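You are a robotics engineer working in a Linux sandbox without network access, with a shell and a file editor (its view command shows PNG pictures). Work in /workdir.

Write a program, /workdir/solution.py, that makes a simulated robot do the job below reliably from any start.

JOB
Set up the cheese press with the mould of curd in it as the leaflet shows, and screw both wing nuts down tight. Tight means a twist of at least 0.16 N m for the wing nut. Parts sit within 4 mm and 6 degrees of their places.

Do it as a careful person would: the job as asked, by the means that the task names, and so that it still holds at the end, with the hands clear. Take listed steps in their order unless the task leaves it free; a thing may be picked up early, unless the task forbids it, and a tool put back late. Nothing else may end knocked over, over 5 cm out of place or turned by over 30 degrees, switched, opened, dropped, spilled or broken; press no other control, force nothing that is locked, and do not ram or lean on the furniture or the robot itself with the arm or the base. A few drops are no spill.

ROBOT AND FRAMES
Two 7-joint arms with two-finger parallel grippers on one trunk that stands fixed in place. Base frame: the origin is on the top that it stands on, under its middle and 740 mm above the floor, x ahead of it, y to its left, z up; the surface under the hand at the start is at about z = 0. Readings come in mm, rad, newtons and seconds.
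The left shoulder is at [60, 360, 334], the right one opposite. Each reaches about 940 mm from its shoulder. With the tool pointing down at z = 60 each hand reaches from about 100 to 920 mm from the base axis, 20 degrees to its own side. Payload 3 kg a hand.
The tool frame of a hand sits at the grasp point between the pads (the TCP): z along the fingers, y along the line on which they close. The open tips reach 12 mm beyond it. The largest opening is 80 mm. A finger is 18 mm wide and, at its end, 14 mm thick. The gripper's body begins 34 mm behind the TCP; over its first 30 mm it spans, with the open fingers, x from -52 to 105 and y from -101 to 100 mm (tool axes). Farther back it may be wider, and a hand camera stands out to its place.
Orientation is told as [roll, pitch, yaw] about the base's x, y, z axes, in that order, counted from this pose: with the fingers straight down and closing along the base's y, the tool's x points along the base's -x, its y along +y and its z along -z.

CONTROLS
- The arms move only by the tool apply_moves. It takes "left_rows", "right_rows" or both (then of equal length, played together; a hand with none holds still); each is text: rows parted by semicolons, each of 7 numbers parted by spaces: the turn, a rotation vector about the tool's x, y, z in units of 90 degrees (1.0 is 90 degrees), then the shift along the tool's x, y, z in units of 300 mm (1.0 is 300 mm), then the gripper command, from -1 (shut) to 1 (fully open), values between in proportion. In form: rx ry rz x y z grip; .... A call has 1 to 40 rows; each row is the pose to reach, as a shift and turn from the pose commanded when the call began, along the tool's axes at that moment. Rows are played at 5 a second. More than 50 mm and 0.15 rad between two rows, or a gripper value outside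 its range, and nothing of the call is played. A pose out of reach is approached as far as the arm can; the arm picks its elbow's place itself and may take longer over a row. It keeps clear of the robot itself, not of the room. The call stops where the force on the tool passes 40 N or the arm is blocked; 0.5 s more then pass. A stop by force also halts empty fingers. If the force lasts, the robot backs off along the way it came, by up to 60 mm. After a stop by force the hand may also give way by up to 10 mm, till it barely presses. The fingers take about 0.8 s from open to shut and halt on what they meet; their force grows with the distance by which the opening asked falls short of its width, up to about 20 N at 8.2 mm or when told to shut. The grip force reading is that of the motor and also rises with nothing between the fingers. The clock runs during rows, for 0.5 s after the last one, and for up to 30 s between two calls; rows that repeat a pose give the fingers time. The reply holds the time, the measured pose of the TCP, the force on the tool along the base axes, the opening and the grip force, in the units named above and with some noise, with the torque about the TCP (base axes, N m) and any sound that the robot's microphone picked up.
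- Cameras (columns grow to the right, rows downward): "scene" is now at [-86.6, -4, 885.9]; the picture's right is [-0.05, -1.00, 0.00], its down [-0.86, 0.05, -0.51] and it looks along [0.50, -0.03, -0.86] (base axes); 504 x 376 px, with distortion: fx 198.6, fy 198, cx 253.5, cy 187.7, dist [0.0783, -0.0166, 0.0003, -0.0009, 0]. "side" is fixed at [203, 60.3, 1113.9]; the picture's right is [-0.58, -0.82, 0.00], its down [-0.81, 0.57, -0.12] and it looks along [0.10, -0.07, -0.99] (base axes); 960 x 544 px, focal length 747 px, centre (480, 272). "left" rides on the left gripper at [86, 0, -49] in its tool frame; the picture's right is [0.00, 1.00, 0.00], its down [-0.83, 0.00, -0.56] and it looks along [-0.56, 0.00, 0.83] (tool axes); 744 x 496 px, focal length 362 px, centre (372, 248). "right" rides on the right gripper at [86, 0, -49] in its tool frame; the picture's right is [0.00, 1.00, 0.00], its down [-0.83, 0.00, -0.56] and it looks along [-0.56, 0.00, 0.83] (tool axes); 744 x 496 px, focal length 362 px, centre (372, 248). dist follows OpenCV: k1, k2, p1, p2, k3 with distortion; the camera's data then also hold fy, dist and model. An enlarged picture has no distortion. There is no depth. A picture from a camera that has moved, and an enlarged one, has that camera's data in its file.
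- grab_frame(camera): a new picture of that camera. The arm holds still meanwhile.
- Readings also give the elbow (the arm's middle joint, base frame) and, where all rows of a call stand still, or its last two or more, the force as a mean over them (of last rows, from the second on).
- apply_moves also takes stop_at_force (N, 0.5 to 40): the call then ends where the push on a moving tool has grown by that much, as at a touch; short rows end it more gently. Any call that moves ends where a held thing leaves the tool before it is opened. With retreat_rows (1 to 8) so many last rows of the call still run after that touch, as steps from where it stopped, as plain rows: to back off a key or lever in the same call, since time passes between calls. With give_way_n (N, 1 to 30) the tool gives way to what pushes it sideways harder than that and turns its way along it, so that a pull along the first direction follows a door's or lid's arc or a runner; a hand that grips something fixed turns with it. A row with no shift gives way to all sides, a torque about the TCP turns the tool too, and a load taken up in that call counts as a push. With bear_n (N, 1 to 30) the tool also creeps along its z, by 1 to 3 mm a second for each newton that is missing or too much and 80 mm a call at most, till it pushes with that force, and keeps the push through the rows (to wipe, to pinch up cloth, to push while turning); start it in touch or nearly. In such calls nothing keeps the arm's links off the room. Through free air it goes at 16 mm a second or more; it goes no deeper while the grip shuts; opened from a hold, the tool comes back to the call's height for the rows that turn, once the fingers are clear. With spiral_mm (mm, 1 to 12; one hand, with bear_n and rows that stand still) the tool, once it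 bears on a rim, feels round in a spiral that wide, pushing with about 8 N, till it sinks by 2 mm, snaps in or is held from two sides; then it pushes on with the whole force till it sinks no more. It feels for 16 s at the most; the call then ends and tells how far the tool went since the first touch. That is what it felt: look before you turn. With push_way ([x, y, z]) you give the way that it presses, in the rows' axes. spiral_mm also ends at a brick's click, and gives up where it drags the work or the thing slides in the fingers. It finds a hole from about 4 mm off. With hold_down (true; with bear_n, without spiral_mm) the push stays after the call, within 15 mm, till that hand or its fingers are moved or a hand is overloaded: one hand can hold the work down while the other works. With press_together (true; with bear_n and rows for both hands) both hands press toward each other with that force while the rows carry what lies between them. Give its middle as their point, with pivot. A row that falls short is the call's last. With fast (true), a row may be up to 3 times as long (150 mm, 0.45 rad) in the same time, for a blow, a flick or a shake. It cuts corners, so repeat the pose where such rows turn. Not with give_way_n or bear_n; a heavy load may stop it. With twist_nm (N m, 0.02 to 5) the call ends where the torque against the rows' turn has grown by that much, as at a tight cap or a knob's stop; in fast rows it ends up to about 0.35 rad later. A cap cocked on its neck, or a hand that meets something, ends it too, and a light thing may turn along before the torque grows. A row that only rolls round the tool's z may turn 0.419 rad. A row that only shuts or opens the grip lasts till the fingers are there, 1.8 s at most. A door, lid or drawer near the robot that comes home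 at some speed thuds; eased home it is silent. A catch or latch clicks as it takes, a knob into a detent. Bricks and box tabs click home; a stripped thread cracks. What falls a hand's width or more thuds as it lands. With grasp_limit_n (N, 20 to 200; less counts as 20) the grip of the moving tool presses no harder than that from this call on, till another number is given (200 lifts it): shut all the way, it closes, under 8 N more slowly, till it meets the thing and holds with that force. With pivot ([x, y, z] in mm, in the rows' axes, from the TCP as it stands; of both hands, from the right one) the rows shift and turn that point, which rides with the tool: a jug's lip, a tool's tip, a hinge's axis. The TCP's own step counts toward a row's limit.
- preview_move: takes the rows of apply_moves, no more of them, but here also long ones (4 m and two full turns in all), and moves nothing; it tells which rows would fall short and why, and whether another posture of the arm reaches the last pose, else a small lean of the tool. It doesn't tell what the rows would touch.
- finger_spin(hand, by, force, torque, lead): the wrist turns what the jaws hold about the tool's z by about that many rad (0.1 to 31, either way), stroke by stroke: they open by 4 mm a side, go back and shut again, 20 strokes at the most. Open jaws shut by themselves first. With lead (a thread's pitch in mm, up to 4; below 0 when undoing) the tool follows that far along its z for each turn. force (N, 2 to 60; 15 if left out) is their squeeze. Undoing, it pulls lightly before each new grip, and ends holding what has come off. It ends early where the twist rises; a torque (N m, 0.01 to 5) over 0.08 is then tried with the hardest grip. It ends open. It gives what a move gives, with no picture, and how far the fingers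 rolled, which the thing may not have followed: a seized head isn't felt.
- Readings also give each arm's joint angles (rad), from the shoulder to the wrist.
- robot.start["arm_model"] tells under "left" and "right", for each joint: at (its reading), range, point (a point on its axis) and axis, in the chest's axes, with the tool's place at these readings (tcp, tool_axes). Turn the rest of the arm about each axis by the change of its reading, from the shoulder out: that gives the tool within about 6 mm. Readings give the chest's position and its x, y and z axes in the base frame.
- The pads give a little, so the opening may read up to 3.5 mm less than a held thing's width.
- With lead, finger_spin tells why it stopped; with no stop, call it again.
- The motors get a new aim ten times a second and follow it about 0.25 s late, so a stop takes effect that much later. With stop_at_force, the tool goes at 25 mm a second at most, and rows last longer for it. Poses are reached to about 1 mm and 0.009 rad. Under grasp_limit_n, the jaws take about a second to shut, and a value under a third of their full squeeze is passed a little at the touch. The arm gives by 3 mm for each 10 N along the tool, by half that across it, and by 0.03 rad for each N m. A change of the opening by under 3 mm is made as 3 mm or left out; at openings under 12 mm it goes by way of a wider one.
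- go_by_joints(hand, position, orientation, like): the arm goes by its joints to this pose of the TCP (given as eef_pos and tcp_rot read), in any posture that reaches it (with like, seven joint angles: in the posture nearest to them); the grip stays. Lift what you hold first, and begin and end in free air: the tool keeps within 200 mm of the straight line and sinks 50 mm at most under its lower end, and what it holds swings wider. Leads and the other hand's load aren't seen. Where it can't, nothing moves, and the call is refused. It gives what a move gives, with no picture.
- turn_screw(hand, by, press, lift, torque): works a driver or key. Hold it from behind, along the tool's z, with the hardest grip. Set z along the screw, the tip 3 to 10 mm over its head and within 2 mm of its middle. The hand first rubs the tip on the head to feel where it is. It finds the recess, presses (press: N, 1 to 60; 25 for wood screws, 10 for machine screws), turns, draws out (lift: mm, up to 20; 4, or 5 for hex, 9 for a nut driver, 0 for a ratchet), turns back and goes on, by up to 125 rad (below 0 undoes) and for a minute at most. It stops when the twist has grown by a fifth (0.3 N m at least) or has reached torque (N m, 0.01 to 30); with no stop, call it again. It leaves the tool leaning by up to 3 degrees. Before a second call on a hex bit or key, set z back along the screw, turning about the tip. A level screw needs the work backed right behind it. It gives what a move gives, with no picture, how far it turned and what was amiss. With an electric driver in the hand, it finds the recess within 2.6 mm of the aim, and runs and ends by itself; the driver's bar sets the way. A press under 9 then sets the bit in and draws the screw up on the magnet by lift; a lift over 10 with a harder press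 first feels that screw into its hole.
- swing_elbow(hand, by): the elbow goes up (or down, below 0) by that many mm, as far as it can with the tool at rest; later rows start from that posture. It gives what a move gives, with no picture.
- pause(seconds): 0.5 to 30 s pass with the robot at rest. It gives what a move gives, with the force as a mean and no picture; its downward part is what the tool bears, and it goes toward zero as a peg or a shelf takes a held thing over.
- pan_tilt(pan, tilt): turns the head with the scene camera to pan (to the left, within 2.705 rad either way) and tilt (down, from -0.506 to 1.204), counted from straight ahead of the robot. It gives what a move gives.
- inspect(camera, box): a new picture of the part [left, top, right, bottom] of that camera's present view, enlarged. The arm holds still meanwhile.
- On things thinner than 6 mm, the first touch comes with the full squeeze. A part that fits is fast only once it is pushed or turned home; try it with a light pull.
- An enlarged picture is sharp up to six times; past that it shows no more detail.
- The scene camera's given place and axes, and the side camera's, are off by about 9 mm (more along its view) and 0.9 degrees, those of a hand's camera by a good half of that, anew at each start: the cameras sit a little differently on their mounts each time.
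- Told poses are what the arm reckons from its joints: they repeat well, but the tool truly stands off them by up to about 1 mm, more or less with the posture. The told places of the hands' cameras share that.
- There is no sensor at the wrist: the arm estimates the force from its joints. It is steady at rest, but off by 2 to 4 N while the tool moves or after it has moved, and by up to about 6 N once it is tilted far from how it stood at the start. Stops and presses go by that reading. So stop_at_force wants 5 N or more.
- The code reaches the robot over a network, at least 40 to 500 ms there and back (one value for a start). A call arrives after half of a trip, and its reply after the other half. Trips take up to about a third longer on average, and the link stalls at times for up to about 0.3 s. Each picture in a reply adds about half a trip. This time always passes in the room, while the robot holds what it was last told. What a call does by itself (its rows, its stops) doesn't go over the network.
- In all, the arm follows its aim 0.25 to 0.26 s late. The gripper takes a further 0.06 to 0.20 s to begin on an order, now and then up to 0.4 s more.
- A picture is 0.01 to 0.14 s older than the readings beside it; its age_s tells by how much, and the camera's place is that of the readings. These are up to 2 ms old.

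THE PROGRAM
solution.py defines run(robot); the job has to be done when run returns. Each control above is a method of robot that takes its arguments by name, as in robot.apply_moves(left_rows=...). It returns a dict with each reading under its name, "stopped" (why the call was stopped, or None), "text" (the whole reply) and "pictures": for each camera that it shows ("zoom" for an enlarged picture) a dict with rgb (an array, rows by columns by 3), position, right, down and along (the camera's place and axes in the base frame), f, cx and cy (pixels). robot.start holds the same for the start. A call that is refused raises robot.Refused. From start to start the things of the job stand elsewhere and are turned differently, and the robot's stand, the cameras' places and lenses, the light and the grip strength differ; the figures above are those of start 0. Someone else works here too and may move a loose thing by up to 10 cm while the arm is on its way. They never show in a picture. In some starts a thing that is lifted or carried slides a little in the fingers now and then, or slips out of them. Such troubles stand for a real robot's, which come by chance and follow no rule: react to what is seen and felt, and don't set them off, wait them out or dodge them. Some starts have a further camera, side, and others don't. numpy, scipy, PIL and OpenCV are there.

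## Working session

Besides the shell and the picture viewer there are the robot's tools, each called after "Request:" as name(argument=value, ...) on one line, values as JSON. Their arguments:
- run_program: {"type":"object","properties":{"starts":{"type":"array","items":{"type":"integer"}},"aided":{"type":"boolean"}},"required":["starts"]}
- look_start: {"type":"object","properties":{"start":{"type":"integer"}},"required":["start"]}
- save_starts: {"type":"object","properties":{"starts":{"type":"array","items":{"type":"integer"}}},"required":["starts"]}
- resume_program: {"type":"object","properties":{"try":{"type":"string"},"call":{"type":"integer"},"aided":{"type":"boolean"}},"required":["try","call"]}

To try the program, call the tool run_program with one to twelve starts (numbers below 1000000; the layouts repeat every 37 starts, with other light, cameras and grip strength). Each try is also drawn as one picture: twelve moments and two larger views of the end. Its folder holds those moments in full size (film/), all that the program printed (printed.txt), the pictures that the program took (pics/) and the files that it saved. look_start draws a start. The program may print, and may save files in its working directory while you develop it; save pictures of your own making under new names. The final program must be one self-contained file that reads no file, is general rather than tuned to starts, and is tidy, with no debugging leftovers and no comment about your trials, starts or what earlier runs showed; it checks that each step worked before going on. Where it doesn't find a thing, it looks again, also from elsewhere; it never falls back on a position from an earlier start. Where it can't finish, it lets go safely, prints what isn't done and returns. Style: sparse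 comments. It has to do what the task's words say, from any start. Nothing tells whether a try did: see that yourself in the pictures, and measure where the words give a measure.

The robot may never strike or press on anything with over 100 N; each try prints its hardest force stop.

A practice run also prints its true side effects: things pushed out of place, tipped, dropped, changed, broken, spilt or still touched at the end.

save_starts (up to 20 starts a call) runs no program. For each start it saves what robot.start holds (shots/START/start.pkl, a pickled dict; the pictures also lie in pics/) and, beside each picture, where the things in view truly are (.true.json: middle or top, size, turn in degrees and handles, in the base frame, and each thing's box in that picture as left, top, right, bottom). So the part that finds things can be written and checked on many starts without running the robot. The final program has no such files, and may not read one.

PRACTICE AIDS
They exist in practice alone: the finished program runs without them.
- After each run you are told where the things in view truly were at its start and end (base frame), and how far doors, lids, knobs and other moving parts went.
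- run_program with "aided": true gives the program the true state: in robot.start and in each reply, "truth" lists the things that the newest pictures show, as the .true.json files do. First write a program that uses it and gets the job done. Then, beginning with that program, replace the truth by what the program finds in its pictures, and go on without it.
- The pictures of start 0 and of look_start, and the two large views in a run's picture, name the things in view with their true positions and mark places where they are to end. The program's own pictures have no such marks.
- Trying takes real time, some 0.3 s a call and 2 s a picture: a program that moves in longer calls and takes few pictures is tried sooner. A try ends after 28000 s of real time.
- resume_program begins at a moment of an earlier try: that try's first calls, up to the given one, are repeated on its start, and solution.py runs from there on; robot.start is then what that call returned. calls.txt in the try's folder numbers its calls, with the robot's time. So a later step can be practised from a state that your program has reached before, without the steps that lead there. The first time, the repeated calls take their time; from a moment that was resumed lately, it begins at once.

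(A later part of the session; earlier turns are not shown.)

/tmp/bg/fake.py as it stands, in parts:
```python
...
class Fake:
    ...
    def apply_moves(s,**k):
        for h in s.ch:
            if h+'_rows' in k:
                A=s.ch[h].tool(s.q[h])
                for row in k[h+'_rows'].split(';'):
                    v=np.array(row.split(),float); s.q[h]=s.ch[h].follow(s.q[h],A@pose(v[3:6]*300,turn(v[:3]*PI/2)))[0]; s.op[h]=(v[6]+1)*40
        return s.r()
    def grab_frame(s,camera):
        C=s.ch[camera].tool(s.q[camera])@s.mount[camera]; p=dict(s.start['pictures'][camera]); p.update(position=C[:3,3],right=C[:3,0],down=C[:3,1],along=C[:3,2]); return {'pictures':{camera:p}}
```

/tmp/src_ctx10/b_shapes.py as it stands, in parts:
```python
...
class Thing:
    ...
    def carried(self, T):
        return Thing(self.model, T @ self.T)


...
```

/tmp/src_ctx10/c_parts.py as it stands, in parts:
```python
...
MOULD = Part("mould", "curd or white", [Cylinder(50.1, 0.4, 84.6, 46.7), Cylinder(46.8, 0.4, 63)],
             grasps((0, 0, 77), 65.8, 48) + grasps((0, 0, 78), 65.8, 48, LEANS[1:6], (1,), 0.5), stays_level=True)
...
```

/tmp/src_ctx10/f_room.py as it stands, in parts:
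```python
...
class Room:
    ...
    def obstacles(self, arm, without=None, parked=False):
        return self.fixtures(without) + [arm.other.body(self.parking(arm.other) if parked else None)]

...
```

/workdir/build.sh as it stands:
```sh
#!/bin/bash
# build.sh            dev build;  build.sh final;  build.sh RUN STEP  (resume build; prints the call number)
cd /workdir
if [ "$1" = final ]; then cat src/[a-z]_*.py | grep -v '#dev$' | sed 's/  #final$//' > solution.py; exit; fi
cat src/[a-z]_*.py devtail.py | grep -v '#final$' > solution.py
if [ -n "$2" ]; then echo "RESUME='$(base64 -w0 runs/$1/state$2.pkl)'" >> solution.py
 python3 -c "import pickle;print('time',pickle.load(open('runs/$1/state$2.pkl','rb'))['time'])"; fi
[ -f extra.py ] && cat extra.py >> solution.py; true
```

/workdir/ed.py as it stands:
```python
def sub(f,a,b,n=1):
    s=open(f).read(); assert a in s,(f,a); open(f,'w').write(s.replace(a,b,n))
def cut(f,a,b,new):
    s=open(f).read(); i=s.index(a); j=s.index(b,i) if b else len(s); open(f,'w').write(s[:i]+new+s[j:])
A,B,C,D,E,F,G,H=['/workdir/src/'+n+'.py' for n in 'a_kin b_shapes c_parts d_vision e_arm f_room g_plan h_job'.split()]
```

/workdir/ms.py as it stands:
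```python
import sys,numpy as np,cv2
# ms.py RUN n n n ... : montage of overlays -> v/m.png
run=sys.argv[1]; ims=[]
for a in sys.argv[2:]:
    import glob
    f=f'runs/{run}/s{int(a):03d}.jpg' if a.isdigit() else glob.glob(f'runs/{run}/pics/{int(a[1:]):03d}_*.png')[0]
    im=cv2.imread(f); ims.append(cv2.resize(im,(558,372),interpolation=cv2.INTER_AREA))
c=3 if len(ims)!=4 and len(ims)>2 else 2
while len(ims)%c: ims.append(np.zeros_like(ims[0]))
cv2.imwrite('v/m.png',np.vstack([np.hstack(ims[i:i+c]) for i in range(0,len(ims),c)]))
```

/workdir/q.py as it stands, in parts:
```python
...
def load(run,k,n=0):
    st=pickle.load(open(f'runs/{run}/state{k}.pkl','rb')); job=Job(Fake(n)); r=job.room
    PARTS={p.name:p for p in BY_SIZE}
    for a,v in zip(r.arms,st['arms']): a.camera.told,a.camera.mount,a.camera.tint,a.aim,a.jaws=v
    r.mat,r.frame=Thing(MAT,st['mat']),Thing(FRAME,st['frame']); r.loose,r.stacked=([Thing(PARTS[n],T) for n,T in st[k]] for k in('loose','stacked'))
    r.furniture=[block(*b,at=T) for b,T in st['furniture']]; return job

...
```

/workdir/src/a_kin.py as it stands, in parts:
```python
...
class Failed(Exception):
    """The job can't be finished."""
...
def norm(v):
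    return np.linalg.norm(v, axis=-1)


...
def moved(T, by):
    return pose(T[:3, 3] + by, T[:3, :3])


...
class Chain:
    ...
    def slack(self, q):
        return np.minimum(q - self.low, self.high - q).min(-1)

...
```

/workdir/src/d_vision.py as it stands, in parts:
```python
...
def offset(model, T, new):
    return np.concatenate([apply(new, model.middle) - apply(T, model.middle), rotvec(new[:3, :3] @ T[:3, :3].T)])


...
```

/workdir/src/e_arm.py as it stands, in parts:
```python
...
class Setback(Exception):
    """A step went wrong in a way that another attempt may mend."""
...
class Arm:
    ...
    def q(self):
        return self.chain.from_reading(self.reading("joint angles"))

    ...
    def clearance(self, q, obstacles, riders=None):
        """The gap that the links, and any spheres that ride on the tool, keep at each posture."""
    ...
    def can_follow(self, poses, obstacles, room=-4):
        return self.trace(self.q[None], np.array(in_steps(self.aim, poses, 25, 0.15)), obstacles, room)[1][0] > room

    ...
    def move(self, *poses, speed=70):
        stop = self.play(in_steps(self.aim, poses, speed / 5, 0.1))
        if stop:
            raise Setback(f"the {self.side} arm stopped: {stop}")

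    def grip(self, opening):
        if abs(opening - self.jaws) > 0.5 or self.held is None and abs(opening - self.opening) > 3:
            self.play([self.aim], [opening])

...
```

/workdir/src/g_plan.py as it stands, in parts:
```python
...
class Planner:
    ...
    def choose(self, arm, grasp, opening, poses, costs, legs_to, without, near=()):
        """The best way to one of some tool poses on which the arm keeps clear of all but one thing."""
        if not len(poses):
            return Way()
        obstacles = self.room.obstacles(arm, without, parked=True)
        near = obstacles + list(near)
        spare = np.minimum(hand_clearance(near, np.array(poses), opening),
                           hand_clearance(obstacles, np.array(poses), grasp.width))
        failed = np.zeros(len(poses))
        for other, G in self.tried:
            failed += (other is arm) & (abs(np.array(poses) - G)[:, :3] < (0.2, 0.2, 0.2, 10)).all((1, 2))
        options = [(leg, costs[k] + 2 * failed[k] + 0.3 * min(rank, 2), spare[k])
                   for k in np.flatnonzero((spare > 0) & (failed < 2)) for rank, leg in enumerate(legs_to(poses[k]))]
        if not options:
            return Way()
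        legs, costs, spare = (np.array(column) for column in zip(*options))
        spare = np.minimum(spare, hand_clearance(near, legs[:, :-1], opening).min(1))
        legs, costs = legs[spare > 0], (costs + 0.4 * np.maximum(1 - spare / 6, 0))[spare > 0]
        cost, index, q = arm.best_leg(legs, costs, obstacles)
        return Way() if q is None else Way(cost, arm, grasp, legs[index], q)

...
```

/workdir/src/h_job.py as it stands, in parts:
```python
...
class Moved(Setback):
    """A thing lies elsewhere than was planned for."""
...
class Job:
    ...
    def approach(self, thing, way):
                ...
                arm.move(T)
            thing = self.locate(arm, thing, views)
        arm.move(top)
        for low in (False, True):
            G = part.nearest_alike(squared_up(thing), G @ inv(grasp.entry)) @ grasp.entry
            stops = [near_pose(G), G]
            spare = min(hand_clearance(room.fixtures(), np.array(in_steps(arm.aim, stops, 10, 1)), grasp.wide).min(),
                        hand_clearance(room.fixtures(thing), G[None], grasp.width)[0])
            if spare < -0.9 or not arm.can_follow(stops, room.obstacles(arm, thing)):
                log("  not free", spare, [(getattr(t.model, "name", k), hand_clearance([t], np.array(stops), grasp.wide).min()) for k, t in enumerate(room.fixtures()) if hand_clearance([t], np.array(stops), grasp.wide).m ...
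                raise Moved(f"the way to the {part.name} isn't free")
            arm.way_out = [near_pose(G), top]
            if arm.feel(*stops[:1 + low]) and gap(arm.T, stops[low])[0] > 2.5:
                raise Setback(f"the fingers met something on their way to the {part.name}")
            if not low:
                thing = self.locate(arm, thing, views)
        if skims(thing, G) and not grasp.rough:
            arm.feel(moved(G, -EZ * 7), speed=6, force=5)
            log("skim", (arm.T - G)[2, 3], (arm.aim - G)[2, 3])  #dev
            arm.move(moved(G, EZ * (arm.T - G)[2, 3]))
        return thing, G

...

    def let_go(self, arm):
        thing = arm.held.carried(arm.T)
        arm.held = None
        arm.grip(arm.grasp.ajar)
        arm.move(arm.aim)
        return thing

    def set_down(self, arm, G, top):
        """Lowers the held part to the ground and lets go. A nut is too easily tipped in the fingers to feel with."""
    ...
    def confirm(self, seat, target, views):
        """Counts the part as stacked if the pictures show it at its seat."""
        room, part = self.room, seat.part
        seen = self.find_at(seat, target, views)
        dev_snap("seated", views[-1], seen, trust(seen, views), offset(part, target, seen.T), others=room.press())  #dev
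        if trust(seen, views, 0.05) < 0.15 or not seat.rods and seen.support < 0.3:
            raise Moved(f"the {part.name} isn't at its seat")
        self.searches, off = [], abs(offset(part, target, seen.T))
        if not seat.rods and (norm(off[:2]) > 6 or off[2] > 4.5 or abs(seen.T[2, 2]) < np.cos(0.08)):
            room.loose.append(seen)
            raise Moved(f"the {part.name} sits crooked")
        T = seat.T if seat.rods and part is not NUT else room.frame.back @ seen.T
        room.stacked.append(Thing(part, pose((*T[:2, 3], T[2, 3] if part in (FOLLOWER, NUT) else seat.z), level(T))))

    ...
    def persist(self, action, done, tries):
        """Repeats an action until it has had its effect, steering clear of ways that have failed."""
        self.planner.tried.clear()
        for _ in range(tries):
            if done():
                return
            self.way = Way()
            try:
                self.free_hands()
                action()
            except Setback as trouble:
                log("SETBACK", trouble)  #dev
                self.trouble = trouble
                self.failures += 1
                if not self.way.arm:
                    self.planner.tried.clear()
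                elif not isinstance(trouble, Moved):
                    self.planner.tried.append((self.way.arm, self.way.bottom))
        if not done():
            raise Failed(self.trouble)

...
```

```bash
cd /workdir; for d in runs/04[4-9]_start*; do awk -v d=${d#runs/} '/=== STEP 2 /{f=1} /=== STEP 3 /{f=0} f&&/pick mould/{a=$4; p=$NF} f&&/] opening/{o=$3} f&&/height mould/{h=$4} f&&/stop apply/{s=$0; sub(/.*was as /,"",s)} f&&/drift/{dr++} f&&/seated/{x=$0; sub(/.*[0-9] \[/,"[",x); print d,a,p,o,"h",h,s,"drift",dr+0,x}' $d/log.txt; done | cut -c1-130; awk '$2>268 && $2<292' runs/049_start227/calls.txt | tr '\n' ' '; python3 ms.py 049_start227 29 30
```

```text
044_start106 right 15.00 66.30 h 0.42 [ 0.6 -0.7  0.8] drift 1 [ 0.82  0.65  0.46 -0.11 -0.07 -0.  ]
044_start84 right 0.00 66.80 h -0.07 [1.7 1.2 0.1] drift 0 [-0.05  0.36  0.21 -0.07 -0.14 -0.  ]
044_start90 right 0.00 66.60 h 0.01 [0.4 0.  2.1] drift 0 [-0.2  -0.12  0.51 -0.09 -0.02  0.  ]
044_start92 right 0.00 68.70 h -0.12 [-0.8 -1.3  0.6] drift 1 [-0.34 -0.03 -0.32 -0.01 -0.16 -0.  ]
044_start93 right 15.00 66.20 h -0.62 [ 0.  -0.2  1.4] drift 0 [-2.44  0.72  0.15 -0.06  1.02 -0.01]
044_start94 right 0.00 67.90 h 0.97 [ 1.5 -0.4  1.9] drift 0 [ 1.24  0.11  0.83 -0.07 -0.08 -0.  ]
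044_start95 right 0.00 68.00 h 0.30 [-1.1  0.1 -0.3] drift 0 [-0.92  3.83  0.47 -0.02 -0.15  0.  ]
044_start96 right 0.00 68.30 h 0.75 [-1.2 -1.   1.6] drift 0 [ 0.1  -0.47  0.84 -0.04 -0.1   0.  ]
045_start100 right 0.00 66.80 h 0.40 [-2.4  0.6  1.1] drift 0 [-0.61  0.25  0.44 -0.13 -0.19  0.  ]
045_start101 right 0.00 67.30 h 0.33 [-0.1 -0.6  0.6] drift 0 [ 0.16 -1.48  0.16 -0.13 -0.35  0.  ]
045_start102 right 0.00 67.50 h -0.07 [ 0.1 -0.5  1. ] drift 0 [ 0.73 -3.52  0.05 -0.   -0.12  0.  ]
045_start103 right 0.00 67.20 h 0.05 [-0.3  0.   1.9] drift 0 [-0.13 -0.12  0.2  -0.08 -0.03  0.  ]
045_start104 right 0.00 66.50 h 0.58 [ 1.8 -1.   1.5] drift 1 [ 0.13 -0.05  0.74 -0.02 -0.03  0.  ]
045_start97 left 0.00 67.00 h 1.39 [2.1 0.4 0.2] drift 0 [ 0.02  2.72  1.63 -0.08 -0.14  0.  ]
045_start98 right 0.00 67.00 h 0.81 [-2.2  0.5 -0.9] drift 1 [-0.36 -0.56  0.73 -0.07 -0.11  0.  ]
045_start99 left 0.00 67.20 h -0.23 [0.4 0.8 2.6] drift 0 [ 0.41  0.04 -0.74 -0.02 -0.1   0.  ]
048_start105 right 0.00 68.10 h 0.17 [-1.7 -0.7  2.2] drift 0 [-0.08  0.9   0.39 -0.17 -0.03  0.  ]
048_start107 right 0.00 68.40 h 0.51 [-0.2 -0.1  0.1] drift 0 [-0.19  0.59  1.09  0.02  0.02 -0.  ]
048_start108 right 0.00 67.10 h 0.20 [-1.4  0.   1.8] drift 1 [-1.41  0.01  0.11 -0.05 -0.24  0.  ]
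048_start109 right 0.00 66.50 h 0.37 [-0.6 -0.5  1.5] drift 2 [ 0.53 -0.3   0.23 -0.05 -0.11 -0.  ]
048_start110 right 0.00 68.40 h 0.67 [-1.2  1.3  0.4] drift 0 [ 0.29  0.13  0.76 -0.04 -0.07 -0.  ]
048_start140 right 0.00 68.80 h 0.92 [-1.   0.3  0.8] drift 0 [-0.13 -0.09  0.86 -0.1  -0.25 -0.  ]
048_start141 right 0.00 67.10 h -0.13 [-2.2 -1.4  1. ] drift 1 [ 0.44 -0.4  -0.08 -0.04 -0.19  0.  ]
048_start164 right 0.00 67.70 h 0.51 [-1.3  0.3  0.7] drift 0 [0.46 0.3  0.71 0.01 0.03 0.  ]
049_start222 right 0.00 68.10 h -0.20 [-0.3 -0.9  0.9] drift 0 [ 0.68  0.95 -0.68  0.05  0.    0.  ]
049_start223 right 0.00 67.60 h 0.66 [ 0.3 -0.8 -1.4] drift 1 [ 0.12  0.11  1.17 -0.04 -0.01  0.  ]
049_start224 right 0.00 68.00 h 1.14 [ 0.6 -1.1  0.8] drift 0 [ 0.62  0.46  0.98 -0.14 -0.16 -0.  ]
049_start225 left 0.00 67.70 h 0.36 [0.2 1.6 2.4] drift 0 [-0.73 -0.24  0.86 -0.08 -0.18  0.  ]
049_start226 right 0.00 67.60 h 1.35 [ 1.  -1.2  2. ] drift 0 [ 0.66  0.52  0.64  0.5  -0.55  0.01]
049_start227 left 0.00 66.70 h 0.37 [-0.7 -0.1 -0.9] drift 0 [-3.16  1.13  0.35 -0.25 -0.02  0.  ]
049_start228 right 0.00 68.20 h 0.23 [-0.2 -1.3  0.1] drift 0 [-0.09 -0.31  0.53 -0.06 -0.14 -0.  ]
049_start229 left 0.00 66.00 h 1.09 [ 1.7 -0.5  1.9] drift 0 [ 0.46 -0.15  1.09 -0.08 -0.1   0.  ]
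148 268.6 s apply_moves 149 271.3 s apply_moves 150 272.2 s apply_moves 151 274.2 s apply_moves 152 275.7 s apply_moves 153 276.6 s apply_moves 154 285.3 s apply_moves 155 287.2 s apply_moves 156 287.4 s inspect 157 289.0 s apply_moves 158 289.2 s inspect awk: fatal: cannot open file `runs/046_start0/log.txt' for reading: No such file or directory
awk: fatal: cannot open file `runs/047_start0/log.txt' for reading: No such file or directory
```

View /workdir/v/m.png

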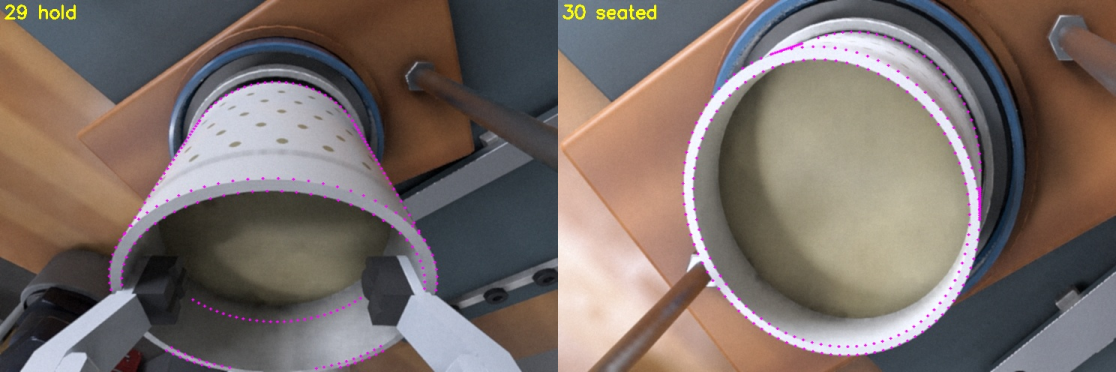

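```bash
cd /workdir; cat runs/049_start227/pics/$(ls runs/049_start227/pics | grep zoom.json | head -1) | head -c 600; echo; cat > /tmp/w.py <<'EOF'
import glob,json,re,numpy as np
np.set_printoptions(precision=2,suppress=True)
for r in '044_start93 044_start95 045_start102 045_start97 049_start227 045_start101 048_start108 044_start94'.split():
    L=open(f'runs/{r}/log.txt').read().split('=== STEP 2 ')[1].split('=== STEP 3')[0]
    l=[x for x in L.split('\n') if 'seated' in x][-1]; t=float(l[1:l.index(']')]); off=np.array(l[l.rindex('[')+1:-1].split(),float)[:2]
    calls=[c.split() for c in open(f'runs/{r}/calls.txt') if c[0].isdigit()]
    n=sum(c[3] in('inspect','grab_frame') and float(c[1])<=t+.6 for c in calls)
    pics=[p for p in sorted(glob.glob(f'runs/{r}/pics/*.json'),key=lambda p:int(p.split('/')[-1].split('_')[0])) if not p.split('/')[-1].startswith('000')]
    if len(pics)<n: print(r,'no pics'); continue
    p=json.load(open(pics[n-2])); y=np.array(p['right'])[:2]; y/=np.linalg.norm(y)
    print(r,off,'along y',(off@y).round(1),'across',(off@[-y[1],y[0]]).round(1),np.array(p['position']).round())
EOF
python3 /tmp/w.py; python3 - <<'EOF'
from PIL import Image
import glob
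fs=sorted(glob.glob('/workdir/runs/050_start596484/pics/*.png'),key=lambda p:int(p.split('/')[-1].split('_')[0]))
sel=[fs[k] for k in(-27,-26,-25,-24,-23,-22,-2,-1)]
print([s.split('/')[-1] for s in sel])
M=Image.new('RGB',(4*300,2*200))
for k,f in enumerate(sel): M.paste(Image.open(f).convert('RGB').resize((300,200)),(k%4*300,k//4*200))
M.save('/workdir/v/m.png')
EOF
```

```text
{"position": [219.6, 261.4, 162.1], "right": [0.0054, 1.0, 0.0016], "down": [0.8275, -0.0054, 0.5615], "along": [0.5615, -0.0017, -0.8275], "f": 520.1, "cx": 209.2, "cy": 316.3, "age_s": 0.015}
044_start93 [-2.44  0.72] along y 2.1 across 1.4 [244. -62. 434.]
044_start95 [-0.92  3.83] along y 2.8 across 2.7 [248. -16. 414.]
045_start102 [ 0.73 -3.52] along y 2.7 across 2.4 [392.  97. 414.]
045_start97 [0.02 2.72] along y 2.4 across 1.4 [193. -16. 414.]
049_start227 [-3.16  1.13] along y -3.1 across -1.2 [365.  66. 413.]
045_start101 [ 0.16 -1.48] along y 1.2 across 0.9 [394.  96. 414.]
048_start108 [-1.41  0.01] along y 1.0 across 1.0 [ 257. -121.  414.]
044_start94 [1.24 0.11] along y -0.5 across -1.1 [245.  -5. 413.]
['736_zoom.png', '738_zoom.png', '741_zoom.png', '749_zoom.png', '761_zoom.png', '764_zoom.png', '825_zoom.png', '828_zoom.png']
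```

View /workdir/v/m.png

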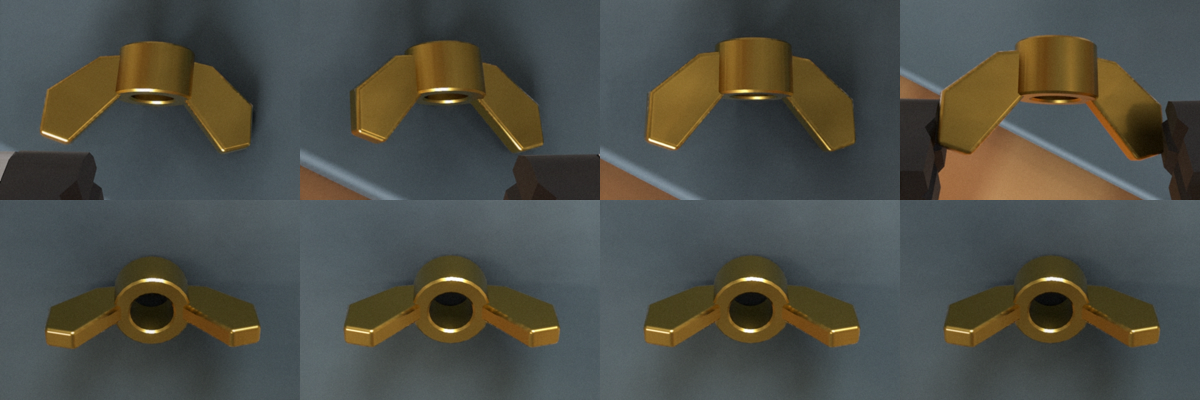

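```bash
cd /workdir; cat > solution.py <<'EOF'
import numpy as np
def run(robot):
    def show(tag,r=None):
        g=robot.grab_frame(camera='left')
        T=g['truth']
        T=T if isinstance(T,list) else sum((v if isinstance(v,list) else [v] for v in T.values()),[])
        print(tag,[(t['name'][:5],t.get('middle')) for t in T if any(k in t['name'] for k in('mould','drain','dish'))][:3],r and (r['left_eef_pos'],r['left_opening'],r['left_wrist_force']))
    show('start',robot.start)
    show('release',robot.apply_moves(left_rows='0 0 0 0 0 0 0.2'))
    show('rest',robot.apply_moves(left_rows='0 0 0 0 0 0 0.2'))
    for k in range(3):
        show('up',robot.apply_moves(left_rows='0 0 0 0 0 -0.016 0.2;0 0 0 0 0 -0.032 0.2',stop_at_force=14))
EOF
```

```text
(no output)
```

Request:
resume_program(try="049_start227", call=151, aided=true)

```text
start 227: the program ran to its end; ended at 282 s after 11 calls; force stops 0; side effects: none; picture: runs/051_start227/film.png
truly, at the start (base frame, mm): cheese press frame middle [307.0, 1.0, 135.0], turned -11.0 degrees; whey dish middle [305.0, 325.0, 24.0], turned -90.0 degrees; drain plate middle [462.0, 325.0, 23.0], turned -90.0 degrees; mould of curd middle [527.0, -247.0, 55.0], turned 80.0 degrees; round follower middle [180.0, -175.0, 20.0], turned -178.0 degrees; pusher block middle [471.0, -418.0, 20.0], turned 3.0 degrees; wooden press bar middle [380.0, 208.0, 31.0], turned 0.0 degrees; metal top bar middle [380.0, -128.0, 26.0], turned 0.0 degrees; thick washer middle [260.0, -320.0, 24.0], turned -90.0 degrees; thick washer middle [366.0, -320.0, 24.0], turned -90.0 degrees; pressure spring middle [177.0, 228.0, 16.0], turned 88.0 degrees; thick washer middle [313.0, -320.0, 24.0],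 turned -90.0 degrees; thick washer middle [419.0, -320.0, 24.0], turned -90.0 degrees; pressure spring middle [376.0, 456.0, 28.0], turned -72.0 degrees; wing nut middle [420.0, 427.0, 24.0], turned -90.0 degrees; wing nut middle [498.0, 460.0, 22.0], turned -145.0 degrees
truly, at the end (base frame, mm): cheese press frame middle [307.0, 1.0, 135.0], turned -11.0 degrees; whey dish middle [306.0, 2.0, 55.0], turned -86.0 degrees; drain plate middle [305.0, 2.0, 59.0], turned 126.0 degrees; mould of curd middle [304.0, 3.0, 98.0], turned 26.0 degrees; round follower middle [180.0, -175.0, 20.0], turned -178.0 degrees; pusher block middle [471.0, -418.0, 20.0], turned 3.0 degrees; wooden press bar middle [380.0, 208.0, 31.0], turned 0.0 degrees; metal top bar middle [380.0, -128.0, 26.0], turned 0.0 degrees; thick washer middle [260.0, -320.0, 24.0], turned -90.0 degrees; thick washer middle [366.0, -320.0, 24.0], turned -90.0 degrees; pressure spring middle [177.0, 228.0, 16.0], turned 88.0 degrees; thick washer middle [313.0, -320.0, 24.0], turned -90.0 degrees; thick washer middle [419.0, -320.0, 24.0], turned -90.0 degrees; pressure spring middle [376.0, 456.0, 28.0], turned -72.0 degrees; wing nut middle [420.0, 427.0, 24.0], turned -90.0 degrees; wing nut middle [496.0, 459.0, 21.0], turned -144.0 degrees
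start [('whey ', None), ('drain', None), ('mould', None)] ([307.5, 1.8, 136.6], 66.7, [-0.7, -0.1, -0.9])
release [('whey ', None), ('drain', None), ('mould', None)] ([307.5, 1.8, 136.5], 47.9, [2.3, 0.3, 0.1])
rest [('whey ', None), ('drain', None), ('mould', None)] ([307.5, 1.9, 136.5], 47.9, [2.3, 0.4, 0.2])
up [('whey ', None), ('drain', None), ('mould', None)] ([307.5, 1.8, 145.8], 47.9, [1.5, -1.4, -1.5])
up [('whey ', None), ('drain', None), ('mould', None)] ([307.5, 1.9, 155.4], 47.9, [1.4, -0.4, -1.3])
up [('whey ', None), ('drain', None), ('mould', None)] ([307.3, 1.9, 165.2], 47.9, [1.5, -0.2, -1.8])
```

```bash
cd /workdir; ls runs/051_start227/pics | tr '\n' ' '; python3 - <<'EOF'
from PIL import Image
import glob
fs=sorted(glob.glob('/workdir/runs/051_start227/pics/*left.png'),key=lambda p:int(p.split('/')[-1].split('_')[0]))[-6:]
M=Image.new('RGB',(2*600,2*240))
for k,f in enumerate([fs[0],fs[1],fs[3],fs[4]]): M.paste(Image.open(f).convert('RGB').crop((72,256,672,496)),(k%2*600,k//2*240))
M.save('/workdir/v/m.png')
EOF
python3 -c "
import json,glob
f=sorted(glob.glob('/workdir/shots/0/pics/*left*.true.json')+glob.glob('/workdir/shots/0/*left*.true.json'))
print(str(json.load(open(f[0])))[:400])"
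```

```text
182_left.json 182_left.png 184_left.json 184_left.png 186_left.json 186_left.png 188_left.json 188_left.png 190_left.json 190_left.png 192_left.json 192_left.png {'time_s': 0.0, 'things': [{'name': 'cheese press frame', 'centre': [318.0, 40.0, 135.0], 'size': [240.0, 150.0, 245.0], 'yaw': -90.0, 'tilt': 0, 'foot_top_z': [12.0, 257.0]}, {'name': 'whey dish', 'centre': [305.0, 325.0, 24.0], 'size': [132.0, 132.0, 24.0], 'yaw': -90.0, 'tilt': 0, 'foot_top_z': [12.0, 36.0]}, {'name': 'drain plate', 'centre': [462.0, 325.0, 23.0], 'size': [121.0, 121.0, 22.0], 
```

View /workdir/v/m.png

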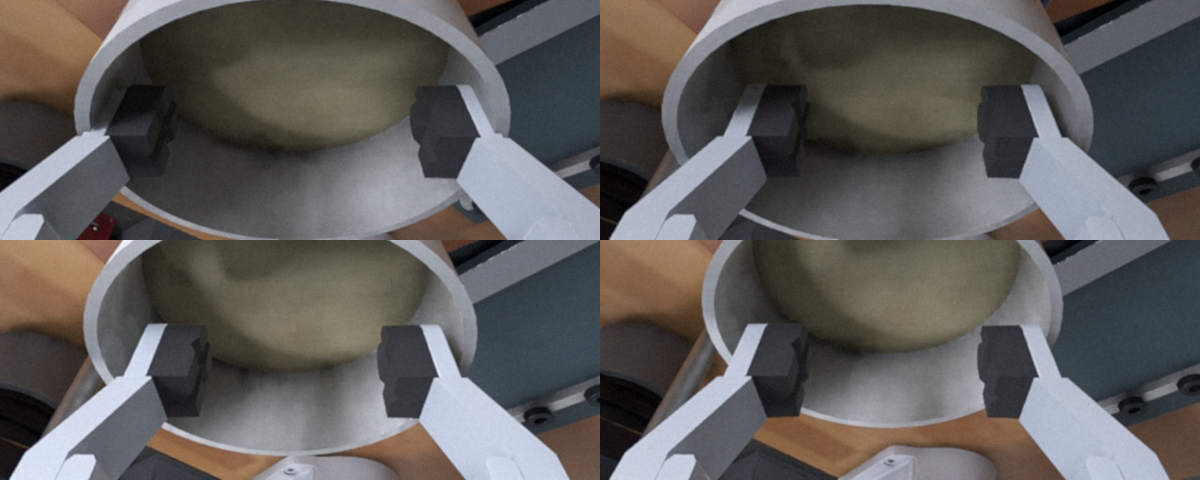

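```bash
cd /workdir; cat > solution.py <<'EOF'
import numpy as np
def run(robot):
    def show(tag,r=None):
        T=robot.grab_frame(camera='left')['truth']
        T=T if isinstance(T,list) else sum((v if isinstance(v,list) else [v] for v in T.values()),[])
        print(tag,[t.get('centre') for t in T if any(k in t['name'] for k in('mould','drain','dish'))][:3],r['left_opening'],r['left_grip_force'],r['left_wrist_force'])
    show('start',robot.start)
    for w in (76,72,68,64,60,48,56,62,65,62,48):
        show(w,robot.apply_moves(left_rows=f'0 0 0 0 0 0 {w/40-1}'))
EOF
```

```text
(no output)
```

Request:
resume_program(try="049_start227", call=151, aided=true)

```text
start 227: the program ran to its end; ended at 301 s after 23 calls; force stops 0; side effects: none; picture: runs/052_start227/film.png
truly, at the start (base frame, mm): cheese press frame middle [307.0, 1.0, 135.0], turned -11.0 degrees; whey dish middle [305.0, 325.0, 24.0], turned -90.0 degrees; drain plate middle [462.0, 325.0, 23.0], turned -90.0 degrees; mould of curd middle [527.0, -247.0, 55.0], turned 80.0 degrees; round follower middle [180.0, -175.0, 20.0], turned -178.0 degrees; pusher block middle [471.0, -418.0, 20.0], turned 3.0 degrees; wooden press bar middle [380.0, 208.0, 31.0], turned 0.0 degrees; metal top bar middle [380.0, -128.0, 26.0], turned 0.0 degrees; thick washer middle [260.0, -320.0, 24.0], turned -90.0 degrees; thick washer middle [366.0, -320.0, 24.0], turned -90.0 degrees; pressure spring middle [177.0, 228.0, 16.0], turned 88.0 degrees; thick washer middle [313.0, -320.0, 24.0], turned -90.0 degrees; thick washer middle [419.0, -320.0, 24.0], turned -90.0 degrees; pressure spring middle [376.0, 456.0, 28.0], turned -72.0 degrees; wing nut middle [420.0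, 427.0, 24.0], turned -90.0 degrees; wing nut middle [498.0, 460.0, 22.0], turned -145.0 degrees
truly, at the end (base frame, mm): cheese press frame middle [307.0, 1.0, 135.0], turned -11.0 degrees; whey dish middle [307.0, 1.0, 55.0], turned -86.0 degrees; drain plate middle [306.0, 1.0, 59.0], turned 125.0 degrees; mould of curd middle [307.0, 1.0, 98.0], turned 25.0 degrees; round follower middle [180.0, -175.0, 20.0], turned -178.0 degrees; pusher block middle [471.0, -418.0, 20.0], turned 3.0 degrees; wooden press bar middle [380.0, 208.0, 31.0], turned 0.0 degrees; metal top bar middle [380.0, -128.0, 26.0], turned 0.0 degrees; thick washer middle [260.0, -320.0, 24.0], turned -90.0 degrees; thick washer middle [366.0, -320.0, 24.0], turned -90.0 degrees; pressure spring middle [177.0, 228.0, 16.0], turned 88.0 degrees; thick washer middle [313.0, -320.0, 24.0], turned -90.0 degrees; thick washer middle [419.0, -320.0, 24.0], turned -90.0 degrees; pressure spring middle [376.0, 456.0, 28.0], turned -72.0 degrees; work board middle [380.0, 40.0, 11.0], turned -90.0 degrees
start [[306.0, 1.0, 55.0], [307.0, 1.0, 59.0], [308.0, 2.0, 99.0]] 66.7 0.0 [-0.7, -0.1, -0.9]
76 [[306.0, 1.0, 55.0], [307.0, 1.0, 59.0], [308.0, 2.0, 98.0]] 66.7 0.1 [-0.4, -0.4, -1.3]
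72 [[306.0, 1.0, 55.0], [307.0, 1.0, 59.0], [308.0, 1.0, 99.0]] 66.0 0.0 [2.1, -0.3, -2.9]
68 [[306.0, 1.0, 55.0], [307.0, 1.0, 59.0], [308.0, 1.0, 98.0]] 65.3 0.0 [2.2, -0.2, -2.4]
64 [[307.0, 1.0, 55.0], [306.0, 1.0, 59.0], [307.0, 1.0, 98.0]] 64.0 0.1 [2.5, -1.8, -1.4]
60 [[307.0, 1.0, 55.0], [306.0, 1.0, 59.0], [307.0, 1.0, 98.0]] 60.1 0.0 [0.3, -1.5, -1.8]
48 [[307.0, 1.0, 55.0], [306.0, 1.0, 59.0], [307.0, 1.0, 98.0]] 47.9 0.0 [0.3, -1.5, -1.7]
56 [[307.0, 1.0, 55.0], [306.0, 1.0, 59.0], [307.0, 1.0, 98.0]] 55.8 0.1 [0.2, -1.5, -1.7]
62 [[307.0, 1.0, 55.0], [306.0, 1.0, 59.0], [307.0, 1.0, 98.0]] 62.0 0.0 [0.2, -1.4, -1.7]
65 [[307.0, 1.0, 55.0], [306.0, 1.0, 59.0], [307.0, 1.0, 98.0]] 64.0 0.0 [0.3, -1.5, -1.8]
62 [[307.0, 1.0, 55.0], [306.0, 1.0, 59.0], [307.0, 1.0, 98.0]] 62.0 0.0 [0.2, -1.4, -1.8]
48 [[307.0, 1.0, 55.0], [306.0, 1.0, 59.0], [307.0, 1.0, 98.0]] 47.9 0.0 [0.2, -1.4, -1.7]
```

```bash
cd /workdir; cat > /tmp/e12.py <<'EOF'
import sys; sys.path.insert(0,'/workdir')
from ed import *
sub(H,'''    def let_go(self, arm):
        thing = arm.held.carried(arm.T)
        arm.held = None
        arm.grip(arm.grasp.ajar)
''','''    def let_go(self, arm):
        """A grip from inside is eased off step by step, or it would flick the part aside."""
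        thing, grasp = arm.held.carried(arm.T), arm.grasp
        arm.held = None
        for opening in np.arange(76, grasp.width - 7, -4) if grasp.inside else []:
            arm.grip(opening)
        arm.grip(grasp.ajar)
''')
sub(H,'''            if spare < -0.9 or not arm.can_follow(stops, room.obstacles(arm, thing)):
''','''            if spare < -0.9:
''')
sub(H,'''                raise Moved(f"the way to the {part.name} isn't free")
''','''                raise Moved(f"the way to the {part.name} isn't free")
            if not arm.can_follow(stops, room.obstacles(arm, thing)):
                log("  can't follow", arm.q, way.q, arm.clearance(arm.q[None], room.obstacles(arm, thing)), arm.chain.slack(arm.q))  #dev
                raise Setback(f"the {arm.side} arm can't go on to the {part.name}")
''')
sub(H,'''                if not self.way.arm:
                    self.planner.tried.clear()
                elif not isinstance(trouble, Moved):
                    self.planner.tried.append((self.way.arm, self.way.bottom))
''','''                if self.way.arm:
                    self.planner.tried.append((self.way, 0.5 if isinstance(trouble, Moved) else 1))
                else:
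                    self.planner.tried.clear()
''')
sub(G,'''        failed = np.zeros(len(poses))
        for other, G in self.tried:
            failed += (other is arm) & (abs(np.array(poses) - G)[:, :3] < (0.2, 0.2, 0.2, 10)).all((1, 2))
        options = [(leg, costs[k] + 2 * failed[k] + 0.3 * min(rank, 2), spare[k])
''','''        failed = np.zeros(len(poses))
        for way, blame in self.tried:
            alike = (abs(np.array(poses) - way.bottom)[:, :3] < (0.2, 0.2, 0.2, 10)).all((1, 2))
            failed += blame * alike * (way.arm is arm)
        options = [(leg, costs[k] + 2 * int(failed[k]) + 0.3 * min(rank, 2), spare[k])
''')
sub(H,'''        self.searches, off = [], abs(offset(part, target, seen.T))
        if not seat.rods and (norm(off[:2]) > 6 or off[2] > 4.5 or abs(seen.T[2, 2]) < np.cos(0.08)):
''','''        self.searches, off = [], abs(offset(part, target, seen.T))
        aside = norm(off[:2]) > (3 if part is MOULD else 6)
        if not seat.rods and (aside or off[2] > 4.5 or abs(seen.T[2, 2]) < np.cos(0.08)):
''')
EOF
python3 /tmp/e12.py; cat rs.sh; cat > extra.py <<'EOF'
_lg=Job.let_go; _n=[0]
def _let(self,arm):
    _n[0]+=1
    if _n[0]==1:
        arm.move(moved(arm.aim,(-2.8,2.2,0.5)),speed=10)
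    return _lg(self,arm)
Job.let_go=_let
_ds=dev_state
def dev_state(job):
    _ds(job)
    if job.progress>=4: raise Failed('enough')
EOF
./rs.sh 049_start227 2
```

```text
#!/bin/bash
# rs.sh RUN STEP : resume build + call number
t=$(./build.sh $1 $2 | cut -d' ' -f2); awk -v t=$t '$2+0<=t+0.001{n=$1} END{print "call",n}' runs/$1/calls.txt
call 115
```

Request:
resume_program(try="049_start227", call=115)

```text
start 227: the program ran to its end; ended at 373 s after 88 calls; force stops 0; side effects: none; picture: runs/053_start227/film.png
truly, at the start (base frame, mm): cheese press frame middle [307.0, 1.0, 135.0], turned -11.0 degrees; whey dish middle [305.0, 325.0, 24.0], turned -90.0 degrees; drain plate middle [462.0, 325.0, 23.0], turned -90.0 degrees; mould of curd middle [527.0, -247.0, 55.0], turned 80.0 degrees; round follower middle [180.0, -175.0, 20.0], turned -178.0 degrees; pusher block middle [471.0, -418.0, 20.0], turned 3.0 degrees; wooden press bar middle [380.0, 208.0, 31.0], turned 0.0 degrees; metal top bar middle [380.0, -128.0, 26.0], turned 0.0 degrees; thick washer middle [260.0, -320.0, 24.0], turned -90.0 degrees; thick washer middle [366.0, -320.0, 24.0], turned -90.0 degrees; pressure spring middle [177.0, 228.0, 16.0], turned 88.0 degrees; thick washer middle [313.0, -320.0, 24.0], turned -90.0 degrees; thick washer middle [419.0, -320.0, 24.0], turned -90.0 degrees; pressure spring middle [376.0, 456.0, 28.0], turned -72.0 degrees; wing nut middle [420.0, 427.0, 24.0], turned -90.0 degrees; wing nut middle [498.0, 460.0, 22.0], turned -145.0 degrees
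truly, at the end (base frame, mm): cheese press frame middle [307.0, 1.0, 135.0], turned -12.0 degrees; whey dish middle [306.0, 2.0, 55.0], turned -86.0 degrees; drain plate middle [305.0, 3.0, 59.0], turned 124.0 degrees; mould of curd middle [305.0, 4.0, 98.0], turned 24.0 degrees; round follower middle [306.0, 3.0, 125.0], turned 142.0 degrees; pusher block middle [471.0, -418.0, 20.0], turned 3.0 degrees; wooden press bar middle [380.0, 208.0, 31.0], turned 0.0 degrees; metal top bar middle [380.0, -128.0, 26.0], turned 0.0 degrees; thick washer middle [260.0, -320.0, 24.0], turned -90.0 degrees; thick washer middle [366.0, -320.0, 24.0], turned -90.0 degrees; pressure spring middle [177.0, 228.0, 16.0], turned 88.0 degrees; thick washer middle [313.0, -320.0, 24.0], turned -90.0 degrees; thick washer middle [419.0, -320.0, 24.0], turned -90.0 degrees; pressure spring middle [376.0, 456.0, 28.0], turned -72.0 degrees; wing nut middle [420.0, 427.0, 24.0], turned -90.0 degrees; wing nut middle [496.0, 459.0, 21.0], turned -144.0 degrees
Stopped: enough.
Not done: put in the pusher, put in the wooden bar, put in the washer, put in the washer, put in the spring, put in the spring, put in the metal bar, put in the washer, put in the washer, put in the wing nut, put in the wing nut, tighten a wing nut, tighten a wing nut.
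```

```bash
cd /workdir; grep -v "posture\|stop apply\|route" runs/053_start227/log.txt | cut -c1-120 | head -50
```

```text
[216] === STEP 2 mould
[223]   s1 locate 0.57/195 0.52
[225]   s2 locate 0.54/196 0.48
[227]   s3 locate 0.54/197 0.49
[232]   s4 locate 0.55/172 0.50
[235] pick mould left [ 526.46 -246.94   55.41] tilt 0.00 pitch 0.00
[241] opening 66.70 65.80
[245]   s5 hold 0.55/147 0.55 [ 0.04 -0.16  0.2  -0.18 -0.03 -0.  ]
[245] purchase 162 162
[251]   s6 press 0.59/343 [ 0.11  0.61 -0.   -0.   -0.    0.06]
[254]   s7 hold 0.54/147 0.54 [-0.01  0.02  0.04 -0.08  0.   -0.  ]
[254]   s8 guide 0.51/1313 [-0.21 -0.08 -0.02 -0.   -0.   -0.  ]
[266]   s9 hold 0.55/147 0.55 [-0.03 -0.04  0.03  0.04 -0.01  0.  ]
[271] entry 0 [0. 0. 0.] -9.66 False
[271] centring [0.2  0.27] [0. 0. 0.]
[274] height mould 0.43 entry 14.10 drop 0.00
[305]   s10 seated 0.51/296 0.47 [-2.21  2.03  1.2  -0.25 -0.02  0.  ]
[305] === STEP 3 follower
[314]   s11 locate 0.69/183 0.69
[316]   s12 locate 0.64/197 0.64
[319]   s13 locate 0.62/197 0.60
[323]   s14 locate 0.65/194 0.64
[326] pick follower left [ 179.87 -175.16   20.05] tilt 8.07 pitch 15.00
[329] opening 47.90 48.40
[332]   s15 hold 0.61/170 0.61 [-0.22 -0.2   0.04  0.03 -0.08  0.01]
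[332] purchase 121 120
[337]   s16 press 0.48/294 [-0.25 -0.61 -0.   -0.   -0.    0.01]
[340]   s17 hold 0.58/170 0.58 [-0.04 -0.08  0.06 -0.05  0.11 -0.01]
[340]   s18 guide 0.50/426 [ 0.09  0.48  0.2  -0.   -0.   -0.  ]
[349]   s19 hold 0.60/170 0.60 [-0.    0.   -0.01 -0.01 -0.08 -0.  ]
[353] entry 0 [0. 0. 0.] -7.89 False
[357] height follower -0.49 entry 30.20 drop -0.00
[368]   s20 seated 0.59/300 0.58 [ 0.36  0.27  0.27 -0.25 -0.02 -0.  ]
[368] === STEP 4 pusher
```

```bash
cd /workdir; sed -i 's/(3 if part is MOULD else 6)/(2.6 if part is MOULD else 6)/' src/h_job.py; sed -i 's/job.progress>=4/job.progress>=3/' extra.py; ./rs.sh 049_start227 2
```

```text
call 115
```

Request:
resume_program(try="049_start227", call=115)

```text
start 227: the program ran to its end; ended at 411 s after 97 calls; force stops 0; side effects: none; picture: runs/054_start227/film.png
truly, at the start (base frame, mm): cheese press frame middle [307.0, 1.0, 135.0], turned -11.0 degrees; whey dish middle [305.0, 325.0, 24.0], turned -90.0 degrees; drain plate middle [462.0, 325.0, 23.0], turned -90.0 degrees; mould of curd middle [527.0, -247.0, 55.0], turned 80.0 degrees; round follower middle [180.0, -175.0, 20.0], turned -178.0 degrees; pusher block middle [471.0, -418.0, 20.0], turned 3.0 degrees; wooden press bar middle [380.0, 208.0, 31.0], turned 0.0 degrees; metal top bar middle [380.0, -128.0, 26.0], turned 0.0 degrees; thick washer middle [260.0, -320.0, 24.0], turned -90.0 degrees; thick washer middle [366.0, -320.0, 24.0], turned -90.0 degrees; pressure spring middle [177.0, 228.0, 16.0], turned 88.0 degrees; thick washer middle [313.0, -320.0, 24.0], turned -90.0 degrees; thick washer middle [419.0, -320.0, 24.0], turned -90.0 degrees; pressure spring middle [376.0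, 456.0, 28.0], turned -72.0 degrees; wing nut middle [420.0, 427.0, 24.0], turned -90.0 degrees; wing nut middle [498.0, 460.0, 22.0], turned -145.0 degrees
truly, at the end (base frame, mm): cheese press frame middle [307.0, 1.0, 135.0], turned -12.0 degrees; whey dish middle [306.0, 2.0, 55.0], turned -86.0 degrees; drain plate middle [306.0, 1.0, 59.0], turned 124.0 degrees; mould of curd middle [307.0, 1.0, 98.0], turned 115.0 degrees; round follower middle [180.0, -175.0, 20.0], turned -178.0 degrees; pusher block middle [471.0, -418.0, 20.0], turned 3.0 degrees; wooden press bar middle [380.0, 208.0, 31.0], turned 0.0 degrees; metal top bar middle [380.0, -128.0, 26.0], turned 0.0 degrees; thick washer middle [260.0, -320.0, 24.0], turned -90.0 degrees; thick washer middle [366.0, -320.0, 24.0], turned -90.0 degrees; pressure spring middle [177.0, 228.0, 16.0], turned 88.0 degrees; thick washer middle [313.0, -320.0, 24.0], turned -90.0 degrees; thick washer middle [419.0, -320.0, 24.0], turned -90.0 degrees; pressure spring middle [376.0, 456.0, 28.0], turned -72.0 degrees; wing nut middle [420.0, 427.0, 24.0], turned -90.0 degrees; wing nut middle [496.0, 459.0, 21.0], turned -144.0 degrees
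Stopped: enough.
Not done: put in the follower, put in the pusher, put in the wooden bar, put in the washer, put in the washer, put in the spring, put in the spring, put in the metal bar, put in the washer, put in the washer, put in the wing nut, put in the wing nut, tighten a wing nut, tighten a wing nut.
```

```bash
cd /workdir; grep -v "posture\|stop apply\|route" runs/054_start227/log.txt | cut -c1-120 | sed -n 18,60p
```

```text
[305] SETBACK the mould sits crooked
[317]   s11 locate 0.62/146 0.56
[319]   s12 locate 0.56/180 0.51
[321]   s13 locate 0.61/169 0.55
[332]   s14 locate 0.52/159 0.42
[336] pick mould right [304.48   3.95  99.4 ] tilt 0.26 pitch 0.00
[342] opening 66.70 65.80
[349]   s15 hold 0.46/123 0.46 [ 0.15  0.19 -0.1  -0.01 -0.13  0.  ]
[349] purchase 162 162
[353]   s16 press 0.55/306 [ 0.93  0.25 -0.    0.   -0.   -0.17]
[356]   s17 hold 0.44/123 0.44 [-0.17  0.12 -0.22 -0.02 -0.23  0.  ]
[356]   s18 guide 0.69/1069 [-1.68  1.18  0.18  0.    0.    0.  ]
[368]   s19 hold 0.44/122 0.44 [-0.18 -0.17  0.17 -0.1   0.09 -0.  ]
[373] entry 0 [0. 0. 0.] -9.16 False
[373] centring [ 1.66 -0.99] [0. 0. 0.]
[376] height mould 0.34 entry 14.10 drop 0.00
[406]   s20 seated 0.53/317 0.48 [ 0.49 -0.84  0.9  -0.25 -0.02 -0.  ]
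[406] === STEP 3 follower
```

```bash
cd /workdir; rm extra.py; ./build.sh
```

```text
(no output)
```

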